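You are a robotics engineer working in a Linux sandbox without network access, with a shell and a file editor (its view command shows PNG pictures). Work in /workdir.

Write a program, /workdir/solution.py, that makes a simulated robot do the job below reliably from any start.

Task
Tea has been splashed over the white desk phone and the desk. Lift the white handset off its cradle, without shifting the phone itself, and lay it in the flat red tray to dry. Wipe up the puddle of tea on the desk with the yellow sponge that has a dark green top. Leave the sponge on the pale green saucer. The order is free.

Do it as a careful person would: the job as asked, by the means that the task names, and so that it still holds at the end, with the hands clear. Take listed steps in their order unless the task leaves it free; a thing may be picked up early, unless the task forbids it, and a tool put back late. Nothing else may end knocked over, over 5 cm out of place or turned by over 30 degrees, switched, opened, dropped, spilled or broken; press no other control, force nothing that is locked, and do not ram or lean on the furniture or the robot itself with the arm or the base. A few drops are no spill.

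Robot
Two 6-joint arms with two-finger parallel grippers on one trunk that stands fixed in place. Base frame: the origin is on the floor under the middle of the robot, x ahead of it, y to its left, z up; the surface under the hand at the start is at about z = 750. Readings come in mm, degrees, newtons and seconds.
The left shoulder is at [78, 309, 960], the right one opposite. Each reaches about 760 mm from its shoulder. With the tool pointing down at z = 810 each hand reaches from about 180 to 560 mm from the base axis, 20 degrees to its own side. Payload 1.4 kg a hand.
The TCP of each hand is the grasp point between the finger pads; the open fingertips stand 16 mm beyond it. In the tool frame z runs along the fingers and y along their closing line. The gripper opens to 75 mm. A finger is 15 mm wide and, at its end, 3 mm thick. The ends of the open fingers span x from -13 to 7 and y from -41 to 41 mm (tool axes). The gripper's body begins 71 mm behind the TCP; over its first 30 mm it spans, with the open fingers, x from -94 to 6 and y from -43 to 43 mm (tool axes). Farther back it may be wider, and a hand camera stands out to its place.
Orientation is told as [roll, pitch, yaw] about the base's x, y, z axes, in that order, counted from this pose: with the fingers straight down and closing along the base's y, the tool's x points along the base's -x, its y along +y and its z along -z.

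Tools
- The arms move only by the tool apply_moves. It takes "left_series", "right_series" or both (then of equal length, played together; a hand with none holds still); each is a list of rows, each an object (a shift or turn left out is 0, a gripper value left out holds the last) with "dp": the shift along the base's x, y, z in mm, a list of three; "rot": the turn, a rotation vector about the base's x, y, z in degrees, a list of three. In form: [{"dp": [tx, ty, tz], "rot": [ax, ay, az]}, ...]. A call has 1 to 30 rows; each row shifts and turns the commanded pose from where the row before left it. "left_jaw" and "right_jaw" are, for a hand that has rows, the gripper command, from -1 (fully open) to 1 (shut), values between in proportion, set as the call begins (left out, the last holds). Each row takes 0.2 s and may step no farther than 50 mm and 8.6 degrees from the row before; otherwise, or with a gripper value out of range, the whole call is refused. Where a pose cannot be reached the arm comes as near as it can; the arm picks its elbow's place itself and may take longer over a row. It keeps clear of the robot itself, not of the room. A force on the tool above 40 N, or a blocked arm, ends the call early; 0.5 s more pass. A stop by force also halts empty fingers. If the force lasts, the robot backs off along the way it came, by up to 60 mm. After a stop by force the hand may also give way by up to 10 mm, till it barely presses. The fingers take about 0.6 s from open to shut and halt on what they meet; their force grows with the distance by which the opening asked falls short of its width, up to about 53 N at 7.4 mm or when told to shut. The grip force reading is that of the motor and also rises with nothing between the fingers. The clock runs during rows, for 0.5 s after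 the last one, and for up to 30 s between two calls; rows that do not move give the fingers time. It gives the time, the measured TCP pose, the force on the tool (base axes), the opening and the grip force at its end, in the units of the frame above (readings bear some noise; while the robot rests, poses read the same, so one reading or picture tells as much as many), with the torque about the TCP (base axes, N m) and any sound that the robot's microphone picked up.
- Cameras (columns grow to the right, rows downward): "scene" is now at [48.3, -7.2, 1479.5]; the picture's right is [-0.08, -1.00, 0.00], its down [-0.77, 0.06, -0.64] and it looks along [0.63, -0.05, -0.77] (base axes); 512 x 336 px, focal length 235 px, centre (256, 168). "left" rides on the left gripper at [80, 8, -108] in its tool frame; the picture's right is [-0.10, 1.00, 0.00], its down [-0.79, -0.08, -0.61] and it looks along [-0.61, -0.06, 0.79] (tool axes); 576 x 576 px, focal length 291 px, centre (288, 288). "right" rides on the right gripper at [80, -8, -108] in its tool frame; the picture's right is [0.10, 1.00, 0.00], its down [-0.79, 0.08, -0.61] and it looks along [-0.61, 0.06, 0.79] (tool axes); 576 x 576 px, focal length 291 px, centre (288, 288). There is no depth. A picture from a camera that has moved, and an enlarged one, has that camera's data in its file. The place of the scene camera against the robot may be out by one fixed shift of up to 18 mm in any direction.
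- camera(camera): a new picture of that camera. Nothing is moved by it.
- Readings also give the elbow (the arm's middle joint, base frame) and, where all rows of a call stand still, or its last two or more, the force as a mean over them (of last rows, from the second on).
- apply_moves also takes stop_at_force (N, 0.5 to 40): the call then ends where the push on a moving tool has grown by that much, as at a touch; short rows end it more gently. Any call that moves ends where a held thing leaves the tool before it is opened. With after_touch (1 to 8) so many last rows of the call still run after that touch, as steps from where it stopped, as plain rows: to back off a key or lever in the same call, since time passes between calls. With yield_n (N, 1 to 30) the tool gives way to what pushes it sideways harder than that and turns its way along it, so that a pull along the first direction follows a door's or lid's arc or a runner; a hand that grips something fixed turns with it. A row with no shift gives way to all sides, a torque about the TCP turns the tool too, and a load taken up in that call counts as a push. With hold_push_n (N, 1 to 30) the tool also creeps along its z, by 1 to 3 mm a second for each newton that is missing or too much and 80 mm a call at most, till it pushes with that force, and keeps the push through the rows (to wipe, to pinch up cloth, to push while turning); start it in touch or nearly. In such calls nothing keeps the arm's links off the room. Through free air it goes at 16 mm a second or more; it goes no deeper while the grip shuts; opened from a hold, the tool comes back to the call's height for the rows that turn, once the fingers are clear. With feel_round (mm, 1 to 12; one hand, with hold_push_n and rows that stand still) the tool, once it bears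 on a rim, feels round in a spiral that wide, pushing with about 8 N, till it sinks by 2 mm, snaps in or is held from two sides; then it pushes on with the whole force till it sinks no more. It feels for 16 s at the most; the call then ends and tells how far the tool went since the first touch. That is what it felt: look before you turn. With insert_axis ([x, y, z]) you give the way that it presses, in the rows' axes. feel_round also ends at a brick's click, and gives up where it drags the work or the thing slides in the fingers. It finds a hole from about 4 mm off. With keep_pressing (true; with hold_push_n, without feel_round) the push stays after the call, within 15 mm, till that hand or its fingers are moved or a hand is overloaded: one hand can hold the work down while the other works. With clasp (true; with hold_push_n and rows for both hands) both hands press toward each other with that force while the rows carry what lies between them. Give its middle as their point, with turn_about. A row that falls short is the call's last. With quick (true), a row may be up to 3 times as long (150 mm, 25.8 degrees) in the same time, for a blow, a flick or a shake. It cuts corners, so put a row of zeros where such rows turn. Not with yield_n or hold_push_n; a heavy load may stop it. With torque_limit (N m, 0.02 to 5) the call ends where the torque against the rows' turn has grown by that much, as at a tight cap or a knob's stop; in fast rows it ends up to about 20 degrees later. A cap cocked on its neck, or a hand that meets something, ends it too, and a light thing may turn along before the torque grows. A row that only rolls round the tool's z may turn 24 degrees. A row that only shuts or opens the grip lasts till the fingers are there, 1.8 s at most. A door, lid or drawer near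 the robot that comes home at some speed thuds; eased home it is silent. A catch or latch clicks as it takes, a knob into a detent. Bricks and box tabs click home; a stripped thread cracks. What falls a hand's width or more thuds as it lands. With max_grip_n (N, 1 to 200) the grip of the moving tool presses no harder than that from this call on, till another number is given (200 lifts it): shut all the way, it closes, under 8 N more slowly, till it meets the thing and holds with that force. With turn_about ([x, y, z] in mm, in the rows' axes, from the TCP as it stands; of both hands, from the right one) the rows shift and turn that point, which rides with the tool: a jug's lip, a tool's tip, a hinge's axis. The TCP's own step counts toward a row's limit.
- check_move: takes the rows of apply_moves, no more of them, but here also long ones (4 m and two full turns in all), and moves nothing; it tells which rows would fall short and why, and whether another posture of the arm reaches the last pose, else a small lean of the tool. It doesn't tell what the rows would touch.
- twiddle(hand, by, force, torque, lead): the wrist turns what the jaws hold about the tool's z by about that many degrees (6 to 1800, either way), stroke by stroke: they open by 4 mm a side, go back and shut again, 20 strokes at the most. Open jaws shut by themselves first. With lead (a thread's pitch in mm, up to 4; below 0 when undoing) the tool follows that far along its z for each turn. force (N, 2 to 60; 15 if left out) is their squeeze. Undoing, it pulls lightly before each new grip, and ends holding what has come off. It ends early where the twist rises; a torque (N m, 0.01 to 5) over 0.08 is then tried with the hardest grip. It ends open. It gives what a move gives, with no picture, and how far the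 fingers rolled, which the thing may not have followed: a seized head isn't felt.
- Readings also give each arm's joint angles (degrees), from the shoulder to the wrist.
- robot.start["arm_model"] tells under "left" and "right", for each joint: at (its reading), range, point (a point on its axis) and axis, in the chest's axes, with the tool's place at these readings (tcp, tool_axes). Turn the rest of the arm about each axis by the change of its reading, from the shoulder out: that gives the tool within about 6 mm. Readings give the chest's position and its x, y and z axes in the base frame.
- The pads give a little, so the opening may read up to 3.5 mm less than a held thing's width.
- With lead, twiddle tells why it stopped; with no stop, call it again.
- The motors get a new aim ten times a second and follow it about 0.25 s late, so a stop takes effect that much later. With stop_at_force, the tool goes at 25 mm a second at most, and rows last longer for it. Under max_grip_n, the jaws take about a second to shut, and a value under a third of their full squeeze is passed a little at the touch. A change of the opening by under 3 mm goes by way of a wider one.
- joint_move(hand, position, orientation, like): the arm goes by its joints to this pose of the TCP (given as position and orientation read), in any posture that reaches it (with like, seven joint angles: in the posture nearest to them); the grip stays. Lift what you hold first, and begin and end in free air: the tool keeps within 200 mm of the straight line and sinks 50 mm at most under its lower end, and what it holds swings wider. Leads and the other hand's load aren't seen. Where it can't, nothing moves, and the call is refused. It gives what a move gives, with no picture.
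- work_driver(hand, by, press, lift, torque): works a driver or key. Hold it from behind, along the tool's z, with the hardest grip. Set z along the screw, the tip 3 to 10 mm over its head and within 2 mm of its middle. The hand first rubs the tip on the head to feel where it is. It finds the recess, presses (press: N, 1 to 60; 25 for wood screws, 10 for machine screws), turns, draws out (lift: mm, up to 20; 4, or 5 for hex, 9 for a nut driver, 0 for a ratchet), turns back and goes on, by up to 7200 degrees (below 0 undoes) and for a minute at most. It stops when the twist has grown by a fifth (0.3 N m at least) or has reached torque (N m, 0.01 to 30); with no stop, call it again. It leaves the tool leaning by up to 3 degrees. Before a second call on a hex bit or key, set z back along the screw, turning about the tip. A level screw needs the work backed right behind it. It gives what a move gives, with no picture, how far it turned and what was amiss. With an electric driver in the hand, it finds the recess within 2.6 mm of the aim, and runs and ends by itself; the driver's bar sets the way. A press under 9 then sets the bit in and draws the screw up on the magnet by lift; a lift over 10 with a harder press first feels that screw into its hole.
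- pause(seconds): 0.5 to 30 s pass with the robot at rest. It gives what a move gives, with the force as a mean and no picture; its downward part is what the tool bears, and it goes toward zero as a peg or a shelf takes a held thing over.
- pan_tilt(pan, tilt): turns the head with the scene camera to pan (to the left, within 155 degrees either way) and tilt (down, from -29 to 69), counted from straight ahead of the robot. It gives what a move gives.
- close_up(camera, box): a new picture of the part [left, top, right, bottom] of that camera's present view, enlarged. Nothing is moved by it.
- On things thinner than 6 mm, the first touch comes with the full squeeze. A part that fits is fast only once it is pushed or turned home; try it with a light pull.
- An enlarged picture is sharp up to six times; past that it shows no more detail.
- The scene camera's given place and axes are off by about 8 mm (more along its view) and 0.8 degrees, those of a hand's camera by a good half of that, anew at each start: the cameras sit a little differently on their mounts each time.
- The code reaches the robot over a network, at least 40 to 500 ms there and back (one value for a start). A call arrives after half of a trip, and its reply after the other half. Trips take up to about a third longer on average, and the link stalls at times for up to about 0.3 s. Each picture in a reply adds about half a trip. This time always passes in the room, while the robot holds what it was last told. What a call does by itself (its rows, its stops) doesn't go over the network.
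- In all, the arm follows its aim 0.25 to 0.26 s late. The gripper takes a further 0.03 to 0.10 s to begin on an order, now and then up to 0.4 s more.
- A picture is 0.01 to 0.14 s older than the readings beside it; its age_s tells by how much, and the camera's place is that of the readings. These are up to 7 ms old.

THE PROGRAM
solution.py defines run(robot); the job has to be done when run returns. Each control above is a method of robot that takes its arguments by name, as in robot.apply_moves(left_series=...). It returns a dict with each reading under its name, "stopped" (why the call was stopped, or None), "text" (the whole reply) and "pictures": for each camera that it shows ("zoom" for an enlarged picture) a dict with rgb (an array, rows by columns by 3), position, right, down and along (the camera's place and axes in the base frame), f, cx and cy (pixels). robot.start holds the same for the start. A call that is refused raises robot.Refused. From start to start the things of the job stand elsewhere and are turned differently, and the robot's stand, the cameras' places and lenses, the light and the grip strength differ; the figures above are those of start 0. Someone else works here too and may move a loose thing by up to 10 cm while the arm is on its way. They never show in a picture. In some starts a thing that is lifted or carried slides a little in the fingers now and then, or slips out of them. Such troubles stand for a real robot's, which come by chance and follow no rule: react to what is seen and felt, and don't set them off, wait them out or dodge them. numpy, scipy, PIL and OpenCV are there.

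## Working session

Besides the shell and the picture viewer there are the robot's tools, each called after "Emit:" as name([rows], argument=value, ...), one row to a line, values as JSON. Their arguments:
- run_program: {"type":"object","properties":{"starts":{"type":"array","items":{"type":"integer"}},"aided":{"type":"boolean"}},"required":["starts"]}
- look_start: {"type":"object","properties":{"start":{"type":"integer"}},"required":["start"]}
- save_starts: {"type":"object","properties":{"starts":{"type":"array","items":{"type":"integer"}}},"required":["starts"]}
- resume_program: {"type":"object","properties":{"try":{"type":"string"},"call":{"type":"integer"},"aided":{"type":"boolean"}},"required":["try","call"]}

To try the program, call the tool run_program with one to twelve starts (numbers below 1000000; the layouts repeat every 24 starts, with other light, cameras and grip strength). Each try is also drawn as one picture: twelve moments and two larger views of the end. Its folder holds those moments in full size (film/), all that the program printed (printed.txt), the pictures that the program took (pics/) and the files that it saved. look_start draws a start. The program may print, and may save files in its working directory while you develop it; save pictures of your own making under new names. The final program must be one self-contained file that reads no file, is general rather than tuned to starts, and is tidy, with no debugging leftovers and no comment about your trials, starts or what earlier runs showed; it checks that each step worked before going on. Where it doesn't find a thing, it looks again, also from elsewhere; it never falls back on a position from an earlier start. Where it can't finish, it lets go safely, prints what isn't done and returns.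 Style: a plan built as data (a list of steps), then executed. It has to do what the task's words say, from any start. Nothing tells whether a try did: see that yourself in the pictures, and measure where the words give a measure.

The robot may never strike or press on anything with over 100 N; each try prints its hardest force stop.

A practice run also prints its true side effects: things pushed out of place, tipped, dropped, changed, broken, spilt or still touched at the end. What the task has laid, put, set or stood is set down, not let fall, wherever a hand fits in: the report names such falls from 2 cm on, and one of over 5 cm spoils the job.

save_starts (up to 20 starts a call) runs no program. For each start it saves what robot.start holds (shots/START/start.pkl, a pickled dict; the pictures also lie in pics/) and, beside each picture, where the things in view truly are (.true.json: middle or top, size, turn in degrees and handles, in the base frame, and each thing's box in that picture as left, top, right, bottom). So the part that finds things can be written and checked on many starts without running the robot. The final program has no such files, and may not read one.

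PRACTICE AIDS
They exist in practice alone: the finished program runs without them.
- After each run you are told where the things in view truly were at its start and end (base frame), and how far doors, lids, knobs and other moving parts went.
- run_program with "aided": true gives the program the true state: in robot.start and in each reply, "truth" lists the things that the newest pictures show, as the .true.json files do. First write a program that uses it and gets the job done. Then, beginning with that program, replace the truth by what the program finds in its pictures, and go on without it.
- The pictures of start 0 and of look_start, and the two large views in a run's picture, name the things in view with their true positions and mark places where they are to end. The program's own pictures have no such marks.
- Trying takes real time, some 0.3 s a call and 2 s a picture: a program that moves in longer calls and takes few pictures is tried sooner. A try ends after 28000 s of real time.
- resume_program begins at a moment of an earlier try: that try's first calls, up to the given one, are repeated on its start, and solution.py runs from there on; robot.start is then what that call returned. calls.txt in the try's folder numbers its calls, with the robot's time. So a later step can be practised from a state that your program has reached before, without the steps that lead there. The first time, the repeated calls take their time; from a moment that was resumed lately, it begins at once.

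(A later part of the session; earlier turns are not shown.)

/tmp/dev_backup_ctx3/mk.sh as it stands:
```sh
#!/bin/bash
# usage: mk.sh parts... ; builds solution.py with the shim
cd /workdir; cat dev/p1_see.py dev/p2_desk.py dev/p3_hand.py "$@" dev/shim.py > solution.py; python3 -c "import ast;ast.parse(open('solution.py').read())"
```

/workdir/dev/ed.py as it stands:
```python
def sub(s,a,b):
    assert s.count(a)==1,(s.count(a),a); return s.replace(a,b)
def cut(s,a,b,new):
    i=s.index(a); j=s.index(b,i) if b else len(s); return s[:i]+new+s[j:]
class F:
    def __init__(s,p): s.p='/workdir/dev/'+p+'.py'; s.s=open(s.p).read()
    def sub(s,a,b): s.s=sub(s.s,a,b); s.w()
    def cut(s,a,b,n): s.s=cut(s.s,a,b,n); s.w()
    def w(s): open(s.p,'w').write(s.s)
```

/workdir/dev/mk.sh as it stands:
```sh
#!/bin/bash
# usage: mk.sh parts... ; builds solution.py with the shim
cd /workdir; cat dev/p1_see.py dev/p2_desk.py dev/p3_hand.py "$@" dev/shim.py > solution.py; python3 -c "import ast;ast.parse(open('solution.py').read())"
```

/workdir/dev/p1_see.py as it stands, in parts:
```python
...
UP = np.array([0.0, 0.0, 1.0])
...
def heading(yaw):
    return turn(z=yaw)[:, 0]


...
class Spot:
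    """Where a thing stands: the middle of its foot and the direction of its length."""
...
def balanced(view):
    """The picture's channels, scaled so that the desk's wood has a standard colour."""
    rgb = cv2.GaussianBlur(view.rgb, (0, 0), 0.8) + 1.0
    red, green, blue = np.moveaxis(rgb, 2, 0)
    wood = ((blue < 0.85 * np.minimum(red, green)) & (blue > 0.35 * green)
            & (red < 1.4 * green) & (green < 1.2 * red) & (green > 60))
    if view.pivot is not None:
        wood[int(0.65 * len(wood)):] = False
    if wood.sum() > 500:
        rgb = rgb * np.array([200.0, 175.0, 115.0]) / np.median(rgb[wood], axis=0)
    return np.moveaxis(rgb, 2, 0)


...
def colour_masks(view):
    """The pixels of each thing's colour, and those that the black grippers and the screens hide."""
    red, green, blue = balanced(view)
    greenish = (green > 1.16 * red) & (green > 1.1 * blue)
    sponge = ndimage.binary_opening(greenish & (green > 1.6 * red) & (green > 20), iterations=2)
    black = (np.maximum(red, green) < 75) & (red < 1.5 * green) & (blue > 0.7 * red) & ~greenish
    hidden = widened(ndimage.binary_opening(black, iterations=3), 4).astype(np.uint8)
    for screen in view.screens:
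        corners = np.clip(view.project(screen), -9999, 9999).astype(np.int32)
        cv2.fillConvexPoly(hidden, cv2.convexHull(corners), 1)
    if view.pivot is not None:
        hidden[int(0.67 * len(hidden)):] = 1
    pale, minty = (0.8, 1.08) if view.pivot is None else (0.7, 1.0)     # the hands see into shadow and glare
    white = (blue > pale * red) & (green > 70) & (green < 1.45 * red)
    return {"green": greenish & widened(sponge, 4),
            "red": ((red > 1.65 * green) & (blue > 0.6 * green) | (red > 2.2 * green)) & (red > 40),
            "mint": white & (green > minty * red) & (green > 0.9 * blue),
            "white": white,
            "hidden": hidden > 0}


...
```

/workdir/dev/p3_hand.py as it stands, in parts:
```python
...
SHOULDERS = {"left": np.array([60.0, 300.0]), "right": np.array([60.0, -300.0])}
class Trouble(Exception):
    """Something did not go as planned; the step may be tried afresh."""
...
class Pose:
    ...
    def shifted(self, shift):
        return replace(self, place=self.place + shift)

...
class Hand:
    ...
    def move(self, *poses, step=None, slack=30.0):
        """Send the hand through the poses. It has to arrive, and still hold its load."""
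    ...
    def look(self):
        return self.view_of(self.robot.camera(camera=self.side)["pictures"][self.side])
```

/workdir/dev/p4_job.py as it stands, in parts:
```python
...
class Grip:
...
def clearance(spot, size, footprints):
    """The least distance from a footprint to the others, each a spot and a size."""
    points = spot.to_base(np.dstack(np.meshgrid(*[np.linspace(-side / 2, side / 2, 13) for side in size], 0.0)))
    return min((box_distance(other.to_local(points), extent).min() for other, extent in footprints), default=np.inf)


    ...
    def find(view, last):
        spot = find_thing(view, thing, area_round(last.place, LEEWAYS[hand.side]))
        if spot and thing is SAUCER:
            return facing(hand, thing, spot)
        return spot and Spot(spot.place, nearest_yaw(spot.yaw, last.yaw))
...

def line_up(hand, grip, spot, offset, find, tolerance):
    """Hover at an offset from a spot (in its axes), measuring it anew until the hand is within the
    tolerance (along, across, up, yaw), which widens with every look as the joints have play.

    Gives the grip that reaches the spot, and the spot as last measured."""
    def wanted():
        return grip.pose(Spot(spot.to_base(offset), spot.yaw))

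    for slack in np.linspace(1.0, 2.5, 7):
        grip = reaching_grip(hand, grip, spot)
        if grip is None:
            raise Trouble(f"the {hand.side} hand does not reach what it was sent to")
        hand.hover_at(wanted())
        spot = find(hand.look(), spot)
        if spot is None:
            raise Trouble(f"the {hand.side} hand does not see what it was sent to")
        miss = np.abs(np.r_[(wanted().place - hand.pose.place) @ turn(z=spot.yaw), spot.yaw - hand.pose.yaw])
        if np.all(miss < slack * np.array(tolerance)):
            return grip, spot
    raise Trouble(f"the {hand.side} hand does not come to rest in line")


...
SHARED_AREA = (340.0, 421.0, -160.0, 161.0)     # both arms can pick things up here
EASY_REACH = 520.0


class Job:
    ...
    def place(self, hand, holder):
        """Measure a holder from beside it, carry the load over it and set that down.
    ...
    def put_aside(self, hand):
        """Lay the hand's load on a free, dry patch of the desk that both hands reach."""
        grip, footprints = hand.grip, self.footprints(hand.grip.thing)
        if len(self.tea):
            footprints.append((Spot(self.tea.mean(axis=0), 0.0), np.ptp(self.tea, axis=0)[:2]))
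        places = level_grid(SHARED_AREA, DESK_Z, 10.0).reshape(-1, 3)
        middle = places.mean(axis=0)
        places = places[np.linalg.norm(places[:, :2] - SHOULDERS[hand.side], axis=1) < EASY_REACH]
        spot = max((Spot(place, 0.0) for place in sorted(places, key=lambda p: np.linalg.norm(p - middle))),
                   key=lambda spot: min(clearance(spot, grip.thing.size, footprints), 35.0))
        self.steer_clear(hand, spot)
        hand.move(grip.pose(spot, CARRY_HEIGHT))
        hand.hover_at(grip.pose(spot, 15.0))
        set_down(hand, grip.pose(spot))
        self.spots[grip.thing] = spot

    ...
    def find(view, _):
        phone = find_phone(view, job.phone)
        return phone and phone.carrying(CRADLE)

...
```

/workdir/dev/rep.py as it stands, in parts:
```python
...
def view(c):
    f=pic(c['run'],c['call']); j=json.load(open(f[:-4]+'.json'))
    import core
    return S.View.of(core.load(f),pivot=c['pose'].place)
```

```bash
cd /workdir && cat > dev/e46.py <<'EOF'
import sys; sys.path.insert(0,'/workdir/dev')
from ed import F
s=F('p1_see')
s.sub('''    if view.pivot is not None:
        hidden[int(0.67 * len(hidden)):] = 1
    pale, minty = (0.8, 1.08) if view.pivot is None else (0.7, 1.0)     # the hands see into shadow and glare
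    white = (blue > pale * red) & (green > 70) & (green < 1.45 * red)
''','''    pale, minty = (0.8, 1.08) if view.pivot is None else (0.7, 1.0)     # the hands see into shadow and glare
    white = (blue > pale * red) & (green > 70) & (green < 1.45 * red)
    if view.pivot is not None:
        hidden[int(0.67 * len(hidden)):] = 1
        white = ndimage.binary_opening(white, iterations=4)             # without the wood's light streaks
''')
j=F('p4_job')
j.sub('''def line_up(hand''','''def look_about(hand, find, spot):
    """Measure a spot anew from where the hand is, or else from a little higher and to either side."""
    here = hand.aim
    for side in (0.0, 25.0, -25.0):
        if side:
            hand.move(here.shifted(side * heading(here.yaw + 90.0) + 15.0 * UP))
        seen = find(hand.look(), spot)
        if seen:
            return seen
    raise Trouble(f"the {hand.side} hand does not see what it was sent to")


def line_up(hand''')
j.sub('''        spot = find(hand.look(), spot)
        if spot is None:
            raise Trouble(f"the {hand.side} hand does not see what it was sent to")
''','''        spot = look_about(hand, find, spot)
''')
j.sub('''        middle = places.mean(axis=0)
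        places = places[np.linalg.norm(places[:, :2] - SHOULDERS[hand.side], axis=1) < EASY_REACH]
        spot = max((Spot(place, 0.0) for place in sorted(places, key=lambda p: np.linalg.norm(p - middle))),
                   key=lambda spot: min(clearance(spot, grip.thing.size, footprints), 35.0))
''','''        places = places[np.linalg.norm(places[:, :2] - SHOULDERS[hand.side], axis=1) < EASY_REACH]
        places = sorted(places, key=lambda place: np.linalg.norm(place[:2] - HANDIEST_PLACE))
        spot = max((Spot(place, 0.0) for place in places),
                   key=lambda spot: min(clearance(spot, grip.thing.size, footprints), 35.0))
''')
j.sub('''EASY_REACH = 520.0
''','''HANDIEST_PLACE, EASY_REACH = (380.0, -20.0), 520.0
''')
EOF
python3 dev/e46.py; cat dev/t16.py | head -30; bash dev/mk.sh dev/p4_job.py
```

```text
# hand finds without load, grouped by run
from fk import *
import multiprocessing as mp
cv2.setNumThreads(1)
name=sys.argv[1]
def one(d):
    r=S.find_thing(*d['a'],**d['k']); t=d['truth'][TN[name]]; c=np.array(t['centre'],float)
    return d['run'],d['n'],tuple(c),(None if r is None else np.r_[(r.place-c)[:2],r.place[2]-750,(S.nearest_yaw(r.yaw,t['yaw']+90)-t['yaw']-90) if 'yaw' in t else r.yaw]),d['a'][0].pivot[2]
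if __name__=='__main__':
    sel=[r for r in runs() if len(sys.argv)<3 or any(r.startswith(a) for a in sys.argv[2:])]
    with mp.Pool(2) as p: res=p.map(one,[d for run in sel for d in finds(run,'find_thing',name,True)])
    g={}
    for run,n,c,e,z in res: g.setdefault((run,c),[]).append((n,e,z))
    for k,v in g.items():
        print(k[0],np.array(k[1]),' '.join(f"{n}{'^' if z>845 else ''}:"+('None' if e is None else '(%d,%d,%d)'%tuple(np.round(e[:3]))) for n,e,z in v))
```

```bash
cd /workdir && wc -l dev/p*.py && cat dev/p1_see.py
```

```text
  418 dev/p1_see.py
   75 dev/p2_desk.py
  187 dev/p3_hand.py
  530 dev/p4_job.py
   10 dev/pic.py
 1220 total
"""Wipe up the tea, leave the sponge on the saucer and lay the handset in the tray.

The head camera surveys the desk; the hand cameras line up every grip and every
set-down. Neither arm reaches both the cradle and the tray, so the left hand lays
the handset on a free patch of the wiped desk and the right hand takes it on.
Lengths are in mm, angles in degrees, places in the base frame.
"""
from dataclasses import dataclass, replace
from itertools import cycle
from typing import Callable

import cv2
import numpy as np
from scipy import ndimage
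from scipy.optimize import least_squares
from scipy.spatial.transform import Rotation

DESK_Z = 750.0
SAUCER_TOP, TRAY_BED = DESK_Z + 12.0, DESK_Z + 4.0
WORK_AREA = (170.0, 740.0, -580.0, 400.0)   # x from, x to, y from, y to
UP = np.array([0.0, 0.0, 1.0])


# ---------------------------------------------------------------- geometry

def turn(x=0.0, y=0.0, z=0.0):
    """The rotation matrix of a rotation vector."""
    return Rotation.from_rotvec([x, y, z], degrees=True).as_matrix()


def turn_between(start, end):
    """The rotation vector that takes one set of axes to another."""
    return Rotation.from_matrix(end @ start.T).as_rotvec(degrees=True)


def heading(yaw):
    return turn(z=yaw)[:, 0]


def nearest_yaw(yaw, wanted):
    """Of a line's two directions, the one nearer to the wanted one."""
    return wanted + (yaw - wanted + 90.0) % 180.0 - 90.0


def rounded_box(length, width, radius, bottom, top, shift=0.0, bevel=0.0):
    """Points whose convex hull is a box with rounded corners and bevelled edges."""
    angles = np.radians(np.arange(7.5, 360.0, 15.0))
    rim = np.c_[np.cos(angles), np.sin(angles)]
    corners = np.sign(rim) * [length / 2 - radius, width / 2 - radius] + [shift, 0.0]
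    levels = {(bottom, bevel), (bottom + bevel, 0.0), (top - bevel, 0.0), (top, bevel)}
    return np.vstack([np.c_[corners + (radius - inset) * rim, np.full(len(rim), z)]
                      for z, inset in sorted(levels)])


def box_distance(points, size, radius=0.0):
    """Signed distance of plane points from a rounded rectangle about the origin."""
    beyond = np.abs(points[..., :2]) - np.asarray(size) / 2 + radius
    return (np.linalg.norm(np.maximum(beyond, 0), axis=-1)
            + np.minimum(beyond.max(axis=-1), 0) - radius)


@dataclass(frozen=True)
class Spot:
    """Where a thing stands: the middle of its foot and the direction of its length."""
    place: np.ndarray
    yaw: float

    def to_base(self, local):
        return self.place + np.asarray(local, float) @ turn(z=self.yaw).T

    def to_local(self, points):
        return (np.asarray(points, float) - self.place) @ turn(z=self.yaw)

    def carrying(self, part):
        """The spot of a part that is given in this spot's axes."""
        return Spot(self.to_base(part.place), self.yaw + part.yaw)


@dataclass(frozen=True, eq=False)
class Thing:
    """What a thing looks like: a colour, a footprint and the solids of that colour."""
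    name: str
    colour: str
    size: tuple
    radius: float
    level: float
    solids: tuple


SPONGE = Thing("sponge", "green", (94.0, 64.0), 8.0, 29.0, (rounded_box(93, 63, 8, 26, 30),))
SAUCER = Thing("saucer", "mint", (100.0, 100.0), 50.0, 12.0, (rounded_box(100, 100, 50, 11, 12),))
TRAY = Thing("tray", "red", (220.0, 120.0), 2.0, 8.0, (rounded_box(220, 120, 2, 1, 12),))
HANDSET = Thing("handset", "white", (164.0, 46.0), 8.0, 22.0,
                (rounded_box(142, 36, 7, 18, 36, bevel=4),
                 rounded_box(42, 46, 9, 0, 24, shift=61, bevel=5),
                 rounded_box(42, 46, 9, 0, 24, shift=-61, bevel=5)))

# The phone is told by its keypad. Its sloping face has x up the slope and y to the left.
FACE_SLOPE = 13.0
KEYPAD_HEIGHT = 40.0
KEYS = np.array([[19.4 * row, 21.0 * column, 0.0]
                 for row in (-1.5, -0.5, 0.5, 1.5) for column in (-1, 0, 1)])
KEY_SIZE = (14.5, 16.5)
DISPLAY_MIDDLE, DISPLAY_SIZE = (82.0, 0.0), (28.0, 80.0)
# In the axes of the phone's spot: its housing, and the middle of the handset in the cradle.
HOUSING, HOUSING_SIZE = Spot(np.array([34.0, 30.5, 0.0]), 0.0), (188.0, 184.0)
CRADLE = Spot(np.array([32.0, 92.0, 61.7]), 0.0)


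def face_frame(phone):
    """The keypad's middle and the axes of the phone's face."""
    return phone.place + KEYPAD_HEIGHT * UP, turn(z=phone.yaw) @ turn(y=-FACE_SLOPE)


# ---------------------------------------------------------------- pictures

@dataclass(frozen=True)
class View:
    """A picture with its camera. `pivot` is the TCP if the camera rides on a hand;
    `screens` are the corner points of solids that hide a part of the desk."""
    rgb: np.ndarray
    place: np.ndarray
    axes: np.ndarray
    focal: float
    centre: np.ndarray
    pivot: np.ndarray = None
    screens: tuple = ()

    @staticmethod
    def of(picture, shift=(0.0, 0.0, 0.0), **more):
        axes = np.column_stack([picture["right"], picture["down"], picture["along"]])
        return View(np.asarray(picture["rgb"], np.float32), np.add(picture["position"], shift), axes,
                    picture["f"], np.array([picture["cx"], picture["cy"]]) - 0.5, **more)

    def project(self, points):
        seen = (np.asarray(points, float) - self.place) @ self.axes
        return self.centre + self.focal * seen[..., :2] / np.maximum(seen[..., 2:], 1.0)

    def shows(self, pixels):
        return ((pixels > 2) & (pixels < np.array(self.rgb.shape[1::-1]) - 3)).all(axis=-1)

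    def sample(self, image, points):
        """The image's values at a grid of points in space; zero outside the picture."""
        pixels = np.clip(self.project(points), -9, 9999).astype(np.float32)
        return cv2.remap(image.astype(np.float32), pixels[..., 0], pixels[..., 1], cv2.INTER_LINEAR)

    def corrected(self, tilt_x, tilt_y, rise):
        """The view if the hand is truly tilted and raised by this much from its reading."""
        if self.pivot is None:
            return self
        tilt = turn(tilt_x, tilt_y)
        return replace(self, axes=tilt @ self.axes,
                       place=self.pivot + tilt @ (self.place - self.pivot) + rise * UP)


def level_grid(area, z, step):
    """Points on a level plane, indexed by x and then y."""
    x, y = np.meshgrid(np.arange(area[0], area[1], step), np.arange(area[2], area[3], step),
                       indexing="ij")
    return np.dstack([x, y, np.full_like(x, z)])


def area_round(place, reach):
    return (place[0] - reach, place[0] + reach, place[1] - reach, place[1] + reach)


def balanced(view):
    """The picture's channels, scaled so that the desk's wood has a standard colour."""
    rgb = cv2.GaussianBlur(view.rgb, (0, 0), 0.8) + 1.0
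    red, green, blue = np.moveaxis(rgb, 2, 0)
    wood = ((blue < 0.85 * np.minimum(red, green)) & (blue > 0.35 * green)
            & (red < 1.4 * green) & (green < 1.2 * red) & (green > 60))
    if view.pivot is not None:
        wood[int(0.65 * len(wood)):] = False
    if wood.sum() > 500:
        rgb = rgb * np.array([200.0, 175.0, 115.0]) / np.median(rgb[wood], axis=0)
    return np.moveaxis(rgb, 2, 0)


def widened(mask, pixels):
    return cv2.dilate(mask.astype(np.uint8), np.ones((2 * pixels + 1,) * 2, np.uint8)) > 0


def colour_masks(view):
    """The pixels of each thing's colour, and those that the black grippers and the screens hide."""
    red, green, blue = balanced(view)
    greenish = (green > 1.16 * red) & (green > 1.1 * blue)
    sponge = ndimage.binary_opening(greenish & (green > 1.6 * red) & (green > 20), iterations=2)
    black = (np.maximum(red, green) < 75) & (red < 1.5 * green) & (blue > 0.7 * red) & ~greenish
    hidden = widened(ndimage.binary_opening(black, iterations=3), 4).astype(np.uint8)
    for screen in view.screens:
        corners = np.clip(view.project(screen), -9999, 9999).astype(np.int32)
        cv2.fillConvexPoly(hidden, cv2.convexHull(corners), 1)
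    pale, minty = (0.8, 1.08) if view.pivot is None else (0.7, 1.0)     # the hands see into shadow and glare
    white = (blue > pale * red) & (green > 70) & (green < 1.45 * red)
    if view.pivot is not None:
        hidden[int(0.67 * len(hidden)):] = 1
        white = ndimage.binary_opening(white, iterations=4)             # without the wood's light streaks
    return {"green": greenish & widened(sponge, 4),
            "red": ((red > 1.65 * green) & (blue > 0.6 * green) | (red > 2.2 * green)) & (red > 40),
            "mint": white & (green > minty * red) & (green > 0.9 * blue),
            "white": white,
            "hidden": hidden > 0}


def standing_out(view, before):
    """The pixels that are brighter than the desk round about them, and than in an earlier view."""
    corners = level_grid((300.0, 601.0, -150.0, 151.0), DESK_Z, 300.0).reshape(-1, 3)
    warp = cv2.getPerspectiveTransform(*[np.float32(seen.project(corners)) for seen in (before, view)])
    earlier = cv2.warpPerspective(cv2.dilate(before.rgb[..., 2], np.ones((5, 5))), warp, view.rgb.shape[1::-1])
    size = int(80.0 * view.focal / (view.place[2] - DESK_Z))
    around = cv2.morphologyEx(view.rgb[..., 2], cv2.MORPH_OPEN, np.ones((size, size)))
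    return cv2.GaussianBlur(view.rgb[..., 2] - np.maximum(earlier, around + 30.0), (0, 0), 1.0) > 8.0


def fit_spot(view, guess, misses, scales, rise=0.0):
    """Fit a thing's spot, and a hand's own error, so that `misses` (pixels) vanish.

    The spot comes back as the arm must read to be there, with the misses left."""
    def all_misses(values):
        spot = Spot(np.array([values[0], values[1], guess.place[2]]), values[2])
        return misses(view.corrected(*values[3:]), spot)

    def residuals(values, scale):
        miss = all_misses(values)
        softened = np.sign(miss) * scale * np.sqrt(np.log1p((miss / scale) ** 2))
        priors = (values - first) / [25.0, 25.0, 30.0, 3.0, 3.0, 4.0]
        return np.r_[softened * min(1.0, np.sqrt(40.0 / len(miss))), priors]

    first = np.array([guess.place[0], guess.place[1], guess.yaw, 0.0, 0.0, 0.0])
    values = np.r_[first[:5], rise]
    for scale in scales:
        values = least_squares(residuals, values, args=(scale,), max_nfev=25, xtol=1e-5).x
    place = np.array([values[0], values[1], guess.place[2] - values[5]])
    return Spot(place, values[2]), all_misses(values)


def silhouette_distance(view, thing, spot, pixels):
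    """Signed distance of pixels from the outline that the thing has at this spot."""
    distances = []
    for solid in thing.solids:
        corners = view.project(spot.to_base(solid))
        hull = corners[cv2.convexHull(corners.astype(np.float32), returnPoints=False)[:, 0]]
        sides = np.roll(hull, -1, axis=0) - hull
        normals = sides[:, ::-1] * [1, -1] / (np.linalg.norm(sides, axis=1, keepdims=True) + 1e-9)
        distances.append((pixels @ normals.T - (hull * normals).sum(axis=1)).max(axis=1))
    return np.min(distances, axis=0)


def match_footprint(views, evidence, area, foot, thing):
    """Where in the area, and in which of the views, the footprint best covers evidence of +1
    and is ringed by -1. Evidence against a spot weighs thrice.

    Gives the spot, the view's number, and how well what shows there agrees."""
    def summed(image, kernel):
        return cv2.matchTemplate(image, kernel.astype(np.float32), cv2.TM_CCORR)

    step = 4.0
    half = step * np.ceil((np.hypot(*thing.size) / 2 + 24) / step)
    offsets = level_grid((-half, half + 1, -half, half + 1), 0.0, step)
    grid = level_grid(np.add(area, (-half, half, -half, half)), foot + thing.level, step)
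    layers = [view.sample(evidence, grid) for view in views]
    best = (-np.inf,)
    for yaw in np.arange(0.0, 180.0, 180.0 if thing is SAUCER else 7.5):
        distance = box_distance(offsets @ turn(z=yaw), thing.size, thing.radius)
        inside, ring = distance < 0, (distance > 6) & (distance < 24)
        kernels = [inside / inside.sum(), -1.0 * ring / ring.sum()]
        scores = np.array([2.0 * summed(layer, sum(kernels)) - summed(np.abs(layer), np.abs(sum(kernels)))
                           for layer in layers])
        if scores.max() > best[0]:
            best = (scores.max(), np.unravel_index(scores.argmax(), scores.shape), yaw, kernels)
    _, (number, row, column), yaw, kernels = best
    patch = layers[number][row:row + len(offsets), column:column + len(offsets)]
    agreement = min((patch * kernel).sum() / max(np.abs(patch * kernel).sum(), 0.2) for kernel in kernels)
    return Spot(np.array([area[0] + step * row, area[2] + step * column, foot]), yaw), number, agreement


def find_thing(view, thing, area=WORK_AREA, foot=DESK_Z, before=None):
    """The spot of a thing that stands at height `foot` with its middle in the area, or None.

    What was just as bright in the view `before`, like the phone or a lamp's sheen, does not count."""
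    masks = colour_masks(view)
    mask, hidden = masks[thing.colour], masks["hidden"]
    if before is not None:
        unchanged = mask & ~standing_out(view, before)
        mask, hidden = mask & ~unchanged, hidden | unchanged
    rises = (0.0,) if view.pivot is None else (0.0, -12.0, 12.0)
    views = [view.corrected(0.0, 0.0, rise) for rise in rises]
    guess, number, agreement = match_footprint(views, np.where(mask, 1.0, hidden - 1.0), area, foot, thing)
    if agreement < 0.3:
        return None

    contours, _ = cv2.findContours(mask.astype(np.uint8), cv2.RETR_EXTERNAL, cv2.CHAIN_APPROX_NONE)
    outline = np.vstack([c[:, 0] for c in contours])
    outline = outline[view.shows(outline) & ~hidden[outline[:, 1], outline[:, 0]]]
    per_mm = view.focal / ((guess.place - view.place) @ view.axes[:, 2])
    doubt = max(18.0, thing.size[0] / 8) * per_mm
    outline = outline[np.abs(silhouette_distance(views[number], thing, guess, outline)) < doubt]
    if len(outline) < 40:
        return None
    outline = outline[::len(outline) // 300 + 1]
    spot, misses = fit_spot(view, guess, lambda v, s: silhouette_distance(v, thing, s, outline) + 0.5,
                            scales=(4 * per_mm, 1.5), rise=rises[number])
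    return spot if np.mean(np.abs(misses) < 1.5 + 1.5 * per_mm) > 0.5 else None


def key_pattern(view, phone, area):
    """The phone's face, seen square on at 1 mm a pixel: how dark each point is for its white."""
    origin, axes = face_frame(phone)
    grid = level_grid(area, 0.0, 1.0)
    face = view.sample(view.rgb.min(axis=2), origin + grid @ axes.T)
    face = cv2.morphologyEx(cv2.GaussianBlur(face, (0, 0), 0.6), cv2.MORPH_OPEN, np.ones((3, 3)))
    white = cv2.morphologyEx(face, cv2.MORPH_CLOSE, np.ones((21, 21)))
    return grid, np.clip((white - face) / (white + 20.0), 0.0, 0.3)


def key_template(area):
    grid = level_grid(area, 0.0, 1.0)[..., :2]
    keys = np.min([box_distance(grid - key[:2], KEY_SIZE) for key in KEYS], axis=0) < 0
    return cv2.GaussianBlur(keys.astype(np.float32), (0, 0), 1.0)


def match_keypad(view, around, reach, yaws):
    """The phone's spot and score where the keypad's pattern fits best near a place."""
    template = key_template((-55, 56, -47, 48))
    best = (-1.0, None)
    for yaw in yaws:
        phone = Spot(around, yaw)
        grid, dark = key_pattern(view, phone, (-reach - 55, reach + 56, -reach - 47, reach + 48))
        scores = cv2.matchTemplate(dark + 1e-3 * (np.indices(dark.shape).sum(axis=0) % 2).astype(np.float32),
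                                   template, cv2.TM_CCOEFF_NORMED)
        row, column = np.unravel_index(scores.argmax(), scores.shape)
        if scores[row, column] > best[0]:
            origin, axes = face_frame(phone)
            ray = origin + axes @ grid[row + 55, column + 47] - view.place
            keypad = view.place + ray * (origin[2] - view.place[2]) / ray[2]
            best = (scores[row, column], Spot(keypad - KEYPAD_HEIGHT * UP, yaw))
    return best[1], best[0]


def fit_keys(view, phone):
    """Refine the phone's spot from the middles of the single keys; None if too few show."""
    origin, axes = face_frame(phone)
    grid, dark = key_pattern(view, phone, (-55, 56, -47, 48))
    single = (box_distance(level_grid((-10, 11, -11, 12), 0.0, 1.0), KEY_SIZE) < 0).astype(np.float32)
    scores = cv2.matchTemplate(np.pad(dark, ((10, 10), (11, 11))), cv2.GaussianBlur(single, (0, 0), 1.0),
                               cv2.TM_CCOEFF_NORMED)
    keys, pixels = [], []
    for key in KEYS:
        near = np.abs(grid - key).max(axis=2) < 6
        peak = scores[near].max()
        corners = view.project(origin + (key + rounded_box(*KEY_SIZE, 1.0, 0.0, 0.0) * 1.3) @ axes.T)
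        if peak > 0.4 and view.shows(corners).all():
            weights = np.maximum(scores[near] - 0.8 * peak, 0)
            keys.append(key)
            pixels.append(view.project(origin + axes @ np.average(grid[near], axis=0, weights=weights)))
    if len(keys) < 6:
        return None

    def misses(seen, spot):
        middle, face = face_frame(spot)
        return 2.0 * (seen.project(middle + np.array(keys) @ face.T) - pixels).ravel()

    return fit_spot(view, phone, misses, scales=(8.0, 2.0))[0]


def display_darkness(view, phone):
    origin, axes = face_frame(phone)
    grid = level_grid((50, 114, -52, 53), 0.0, 2.0)
    face = view.sample(view.rgb.min(axis=2), origin + grid @ axes.T)
    distance = box_distance(grid[..., :2] - DISPLAY_MIDDLE, DISPLAY_SIZE)
    return np.percentile(face[distance > 5], 25) - face[distance < 0].mean()


def find_phone(view, near=None):
    """The phone's spot (under its keypad, facing up the slope), or None."""
    if near is None:
        grid = level_grid(WORK_AREA, DESK_Z + KEYPAD_HEIGHT, 2.0)
        white = view.sample(colour_masks(view)["white"], grid)
        face = view.sample(view.rgb.min(axis=2), grid)
        around = cv2.morphologyEx(face, cv2.MORPH_CLOSE, np.ones((11, 11)))
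        speckled = cv2.blur(np.clip(1 - face / (around + 1), 0, 0.25), (33, 33)) * cv2.blur(white, (45, 45)) ** 3
        middle = grid[np.unravel_index(speckled.argmax(), speckled.shape)] - KEYPAD_HEIGHT * UP
        phone, _ = match_keypad(view, middle, 90, np.arange(-180.0, 180.0, 6.0))
        flipped = Spot(phone.place, phone.yaw + 180.0)
        near = max(phone, flipped, key=lambda spot: display_darkness(view, spot))
        near = Spot(near.place, (near.yaw + 180.0) % 360.0 - 180.0)
    foot = np.r_[near.place[:2], DESK_Z]
    phone, _ = match_keypad(view, foot, 120, near.yaw + np.arange(-24.0, 25.0, 4.0))
    phone, score = match_keypad(view, phone.place, 12, phone.yaw + np.arange(-4.0, 5.0, 2.0))
    return fit_keys(view, phone) if score > 0.5 else None


def find_fingertip(view, guess, outward):
    """The pixel of an open finger's tip, dark against the desk; None if it is unclear."""
    zoom, (x, y) = 4, np.round(guess).astype(int)
    window = cv2.resize(view.rgb[y - 30:y + 60, x - 40:x + 40].max(axis=2), None, fx=zoom, fy=zoom,
                        interpolation=cv2.INTER_CUBIC)
    seed = (85 * zoom, (40 + 20 * outward) * zoom)
    dark, bright = window[seed], np.median(window[:18 * zoom])
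    labels, _ = ndimage.label(window < dark + 0.4 * (bright - dark))
    if bright < 1.8 * dark or not labels[seed]:
        return None
    rows, columns = np.nonzero(labels == labels[seed])
    tip = columns[rows < rows.min() + 4 * zoom]
    if rows.min() == 0 or np.ptp(tip) > 11 * zoom:
        return None
    return np.array([x - 40, y - 30]) + (np.array([tip.mean(), rows.min()]) + 0.5) / zoom - 0.5


def camera_shift(view, fingertips):
    """How far a hand camera truly sits from its given place, judged by the fingertips."""
    pixels = [find_fingertip(view, guess, outward)
              for guess, outward in zip(view.project(fingertips), (-1, 1))]
    if any(pixel is None for pixel in pixels):
        return None
    fit = least_squares(lambda shift: (view.project(fingertips - shift) - pixels).ravel(), np.zeros(3))
    return fit.x if np.abs(fit.fun).max() < 2.0 and np.linalg.norm(fit.x) < 20.0 else None
```

```bash
cd /workdir && cat dev/p2_desk.py
```

```text
def wetness(view, area):
    """How much darker and browner than the wood along its grain each desk point is.

    Gives the grid, that measure, and where bare wood shows."""
    grid = level_grid((area[0], area[1], area[2] - 120, area[3] + 120), DESK_Z, 2.0)
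    red, green, blue = balanced(view)
    masks = colour_masks(view)
    covered = masks["hidden"] | widened(masks["green"] | masks["red"], 3) | (green < 70) | (blue > 0.9 * red)
    bare = view.sample(~covered, grid) > 0.99
    changes = []
    for channel in (red, blue):
        light = np.log(view.sample(channel, grid) + 5.0)
        rows = [np.median(row[ok]) if ok.any() else 0.0 for row, ok in zip(light, bare)]
        light = np.where(bare, light, np.array(rows)[:, None])
        grain = np.array([ndimage.median_filter(row, 131, mode="reflect") for row in light])
        changes.append(grain - light)
    wet = np.minimum(changes[1], 2.2 * (changes[1] - changes[0]))
    inner = np.s_[:, 60:-60]
    return grid[inner], np.clip(wet, 0.0, 0.5)[inner], bare[inner]


def wet_patches(view, area):
    """Each sharp-edged wet patch on the bare desk, as an array of its points."""
    grid, wet, bare = wetness(view, area)
    labels, count = ndimage.label(ndimage.binary_opening(wet > 0.17, np.ones((2, 2))))
    patches = []
    for label in range(1, count + 1):
        patch = ndimage.binary_fill_holes(labels == label)
        rim = widened(patch, 3) & ~widened(patch, 1)
        edge = patch & widened(~patch, 2)
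        if bare[rim].mean() > 0.7 and np.median(wet[edge]) - np.median(wet[rim]) > 0.14:
            patches.append(grid[patch])
    return patches


def find_puddle(view, phone):
    """The points of the largest wet patch round about the phone, or None."""
    patches = wet_patches(view, area_round(phone.place, 340.0))
    return max((patch for patch in patches if len(patch) > 300 and np.std(patch[:, :2], axis=0).min() > 10),
               key=len, default=None)


def puddle_shift(view, puddle):
    """How far from its supposed points a hand sees the puddle's edge; None if it is unclear."""
    def edges(image):
        return np.clip(cv2.GaussianBlur(image, (0, 0), 0.8) - cv2.GaussianBlur(image, (0, 0), 3.0), -0.1, 0.1)

    low, high = puddle.min(axis=0) - 14, puddle.max(axis=0) + 14
    shape = np.histogram2d(puddle[:, 0], puddle[:, 1], [np.arange(low[k] - 1, high[k], 2.0) for k in (0, 1)])[0]
    template = edges(0.4 * shape.astype(np.float32))
    grid = level_grid((low[0] - 44, high[0] + 44, low[1] - 44, high[1] + 44), DESK_Z, 2.0)
    scores = np.array([
        cv2.matchTemplate(edges(-np.log(view.corrected(0, 0, rise).sample(view.rgb[..., 2], grid) + 5.0)),
                          template, cv2.TM_CCOEFF_NORMED) for rise in np.arange(-16.0, 17.0, 4.0)])
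    cell = np.unravel_index(scores.argmax(), scores.shape)
    return np.r_[2.0 * np.array(cell[1:]) - 44, 0.0] if scores[cell] > 0.35 else None


def tea_left(view, puddle):
    """The points in and round the puddle's place that are still wet, or hidden from view."""
    masks = colour_masks(view)
    hidden = view.sample(masks["hidden"] | masks["green"], puddle[None])[0] > 0.5
    patches = [patch for patch in wet_patches(view, area_round(puddle.mean(axis=0), 90.0)) if len(patch) > 5]
    return np.vstack([puddle[hidden], *patches])


def saucer_offset(view, sponge):
    """How far off the saucer's middle a sponge lies, judged by the rim that shows round it."""
    grid = level_grid(area_round(sponge.place, 110.0), SAUCER_TOP, 1.5)
    mint = ndimage.binary_opening(view.sample(colour_masks(view)["mint"], grid) > 0.5, iterations=2)
    if mint.sum() < 150:
        return np.inf
    return np.percentile(np.linalg.norm((grid[mint] - sponge.place)[:, :2], axis=1), 98) - SAUCER.radius
```

```bash
cd /workdir && cat dev/p3_hand.py
```

```text
# ---------------------------------------------------------------- the hands

OPEN_GAP = 75.0
FINGERS_DOWN = np.diag([-1.0, 1.0, -1.0])
OPEN_FINGERTIPS = np.array([[4.5, -39.3, 16.0], [4.5, 39.3, 16.0]])   # in the tool's axes
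HAND_CAMERA = np.array([80.0, 0.0, -108.0])                             # in the tool's axes
TRUNK_FRONT, TRUNK_TOP = 192.0, 876.0       # the hand camera has to stay ahead of it or above it
STILL = {"dp": [0.0, 0.0, 0.0]}
SHOULDERS = {"left": np.array([60.0, 300.0]), "right": np.array([60.0, -300.0])}


class Trouble(Exception):
    """Something did not go as planned; the step may be tried afresh."""


class Loss(Trouble):
    """The fingers are empty; the thing should lie about where the hand is."""

    def __init__(self, hand, thing):
        super().__init__(f"the {hand.side} hand does not hold the {thing.name}")
        self.thing, self.spot = thing, Spot(np.r_[hand.pose.place[:2], DESK_Z], hand.pose.yaw)


@dataclass(frozen=True)
class Pose:
    """A place of the TCP, the hand's heading, its lean along that and its roll about it."""
    place: np.ndarray
    yaw: float
    lean: float
    roll: float = 0.0

    @staticmethod
    def of(numbers):
        return Pose(np.array(numbers[:3], float), *numbers[3:])

    @property
    def numbers(self):
        return np.r_[self.place, self.yaw, self.lean, self.roll]

    @property
    def axes(self):
        return turn(z=self.yaw) @ turn(x=self.roll) @ turn(y=-self.lean) @ FINGERS_DOWN

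    @property
    def clears_trunk(self):
        x, _, z = self.place + self.axes @ HAND_CAMERA
        return x > TRUNK_FRONT or z > TRUNK_TOP

    def shifted(self, shift):
        return replace(self, place=self.place + shift)

    def at_height(self, z):
        return replace(self, place=np.r_[self.place[:2], z])


def rows_through(poses, step):
    """The rows of apply_moves that lead from the first pose through the others."""
    rows = []
    for start, end in zip(poses, poses[1:]):
        change = end.numbers - start.numbers
        count = int(max(np.linalg.norm(change[:3]) / step, np.abs(change[3:]).sum() / 7.0)) + 1
        way = [Pose.of(numbers) for numbers in np.linspace(start.numbers, end.numbers, count + 1)]
        rows += [{"dp": (b.place - a.place).tolist(), "rot": turn_between(a.axes, b.axes).tolist()}
                 for a, b in zip(way, way[1:])]
    return rows


class Hand:
    """One arm: where it is, where it was last sent, what it sees and how it grips its load."""

    def __init__(self, robot, side):
        self.robot, self.side = robot, side
        self.note(robot.start)
        self.aim = self.pose
        self.trail = np.zeros(6)
        self.grip = None
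        self.mount_shifts = []
        self.brightest = np.zeros(1, np.float32)
        self.view_of(robot.start["pictures"][side])

    def note(self, reply):
        turned = Rotation.from_euler("xyz", reply[f"{self.side}_orientation"], degrees=True)
        yaw, roll, pitch = turned.as_euler("ZXY", degrees=True)
        self.pose = Pose(np.array(reply[f"{self.side}_position"], float), yaw, -pitch, roll)
        self.gap = reply[f"{self.side}_finger_gap"]

    def bearing(self, place):
        """The heading in which the arm reaches out to a place."""
        x, y = place[:2] - SHOULDERS[self.side]
        return np.degrees(np.arctan2(y, x))

    def reaches(self, pose):
        row = {"dp": (pose.place - self.aim.place).tolist(), "rot": turn_between(self.aim.axes, pose.axes).tolist()}
        return "fall short" not in self.robot.check_move(**{f"{self.side}_series": [row]})["text"]

    def play(self, rows, **options):
        """Run rows; gives the reason if they were stopped."""
        for first in range(0, len(rows), 30):
            reply = self.robot.apply_moves(**{f"{self.side}_series": rows[first:first + 30]}, **options)
            self.note(reply)
            if reply["stopped"] or "out of reach" in reply["text"]:
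                self.aim = self.pose
                return reply["stopped"] or "out of reach"
        return None

    def check_load(self):
        grip = self.grip
        if grip and not grip.gaps[0] < self.gap < grip.gaps[1]:
            self.grip = None
            raise Loss(self, grip.thing)

    def move(self, *poses, step=None, slack=30.0):
        """Send the hand through the poses. It has to arrive, and still hold its load."""
        rows = rows_through([self.aim, *poses], step or (20.0 if self.grip else 35.0))
        self.aim = poses[-1]
        stopped = self.play(rows)
        if stopped and self.grip:
            self.play([STILL] * 4)
        self.check_load()
        if stopped:
            raise Trouble(f"the {self.side} hand was stopped: {stopped}")
        if np.linalg.norm(self.pose.place - self.aim.place) > slack:
            raise Trouble(f"the {self.side} hand fell short of its aim")

    def sink_to(self, pose):
        """Go on down to a pose; gives the height by which the hand stays above it.

        The soft joints trail alike in every descent, so that is allowed for."""
        self.move(Pose.of(pose.numbers + self.trail), step=7.0, slack=45.0)
        return self.pose.place[2] - pose.place[2]

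    def hover_at(self, pose):
        """Come down onto a pose in free air, and learn how the joints trail there."""
        self.move(Pose.of(pose.numbers + self.trail).shifted((22.0 if self.grip else 38.0) * UP))
        self.sink_to(pose)
        self.trail = self.aim.numbers - self.pose.numbers

    def lift(self, height):
        """Rise until the hand reads that much higher."""
        goal = self.pose.place[2] + height
        for _ in range(3):
            if self.pose.place[2] < goal - 3.0:
                self.move(self.aim.shifted((goal - self.pose.place[2] + 5.0) * UP), step=8.0)

    def open(self):
        self.grip = None
        self.play([STILL], **{f"{self.side}_jaw": -1.0})

    def let_go(self):
        """Whatever has happened: lower a load until it is borne, open and rise, without giving up."""
        for _ in range(12 if self.grip else 0):
            self.aim = self.aim.shifted(-10.0 * UP)
            if self.play([{"dp": [0.0, 0.0, -5.0]}] * 2) or self.pose.place[2] - self.aim.place[2] > 14.0:
                break
        self.open()
        if self.pose.place[2] < DESK_Z + 130.0:
            self.aim = self.aim.shifted(60.0 * UP)
            self.play([{"dp": [0.0, 0.0, 10.0]}] * 6)

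    def shut(self, grip):
        self.play([STILL] * 3, max_grip_n=grip.force, **{f"{self.side}_jaw": 1.0})
        self.grip = grip
        self.check_load()

    def view_of(self, picture):
        """The hand camera's view. Open fingertips in it tell how the camera truly sits."""
        place, axes = self.pose.place, self.pose.axes
        if self.gap > OPEN_GAP - 0.7 and len(self.mount_shifts) < 5:
            view = View.of(picture)
            self.brightest = np.maximum(self.brightest, view.rgb)
            shift = camera_shift(replace(view, rgb=self.brightest), place + OPEN_FINGERTIPS @ axes.T)
            if shift is not None:
                self.mount_shifts.append(shift @ axes)
        shift = np.median(self.mount_shifts[-3:], axis=0) if self.mount_shifts else np.zeros(3)
        return View.of(picture, axes @ shift, pivot=place, screens=self.screens())

    def screens(self):
        """The corners of the fingers and of the load."""
        finger = np.array([[x, y, z] for z, back, thick in ((18.0, -15.0, 5.0), (-58.0, -40.0, 40.0))
                           for x in (back, 9.0) for y in (self.gap / 2 - 2.0, self.gap / 2 + thick)])
        solids = [finger, finger * [1.0, -1.0, 1.0]] + ([self.grip.load_corners] if self.grip else [])
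        return tuple(self.pose.place + solid @ self.pose.axes.T for solid in solids)

    def look(self):
        return self.view_of(self.robot.camera(camera=self.side)["pictures"][self.side])
```

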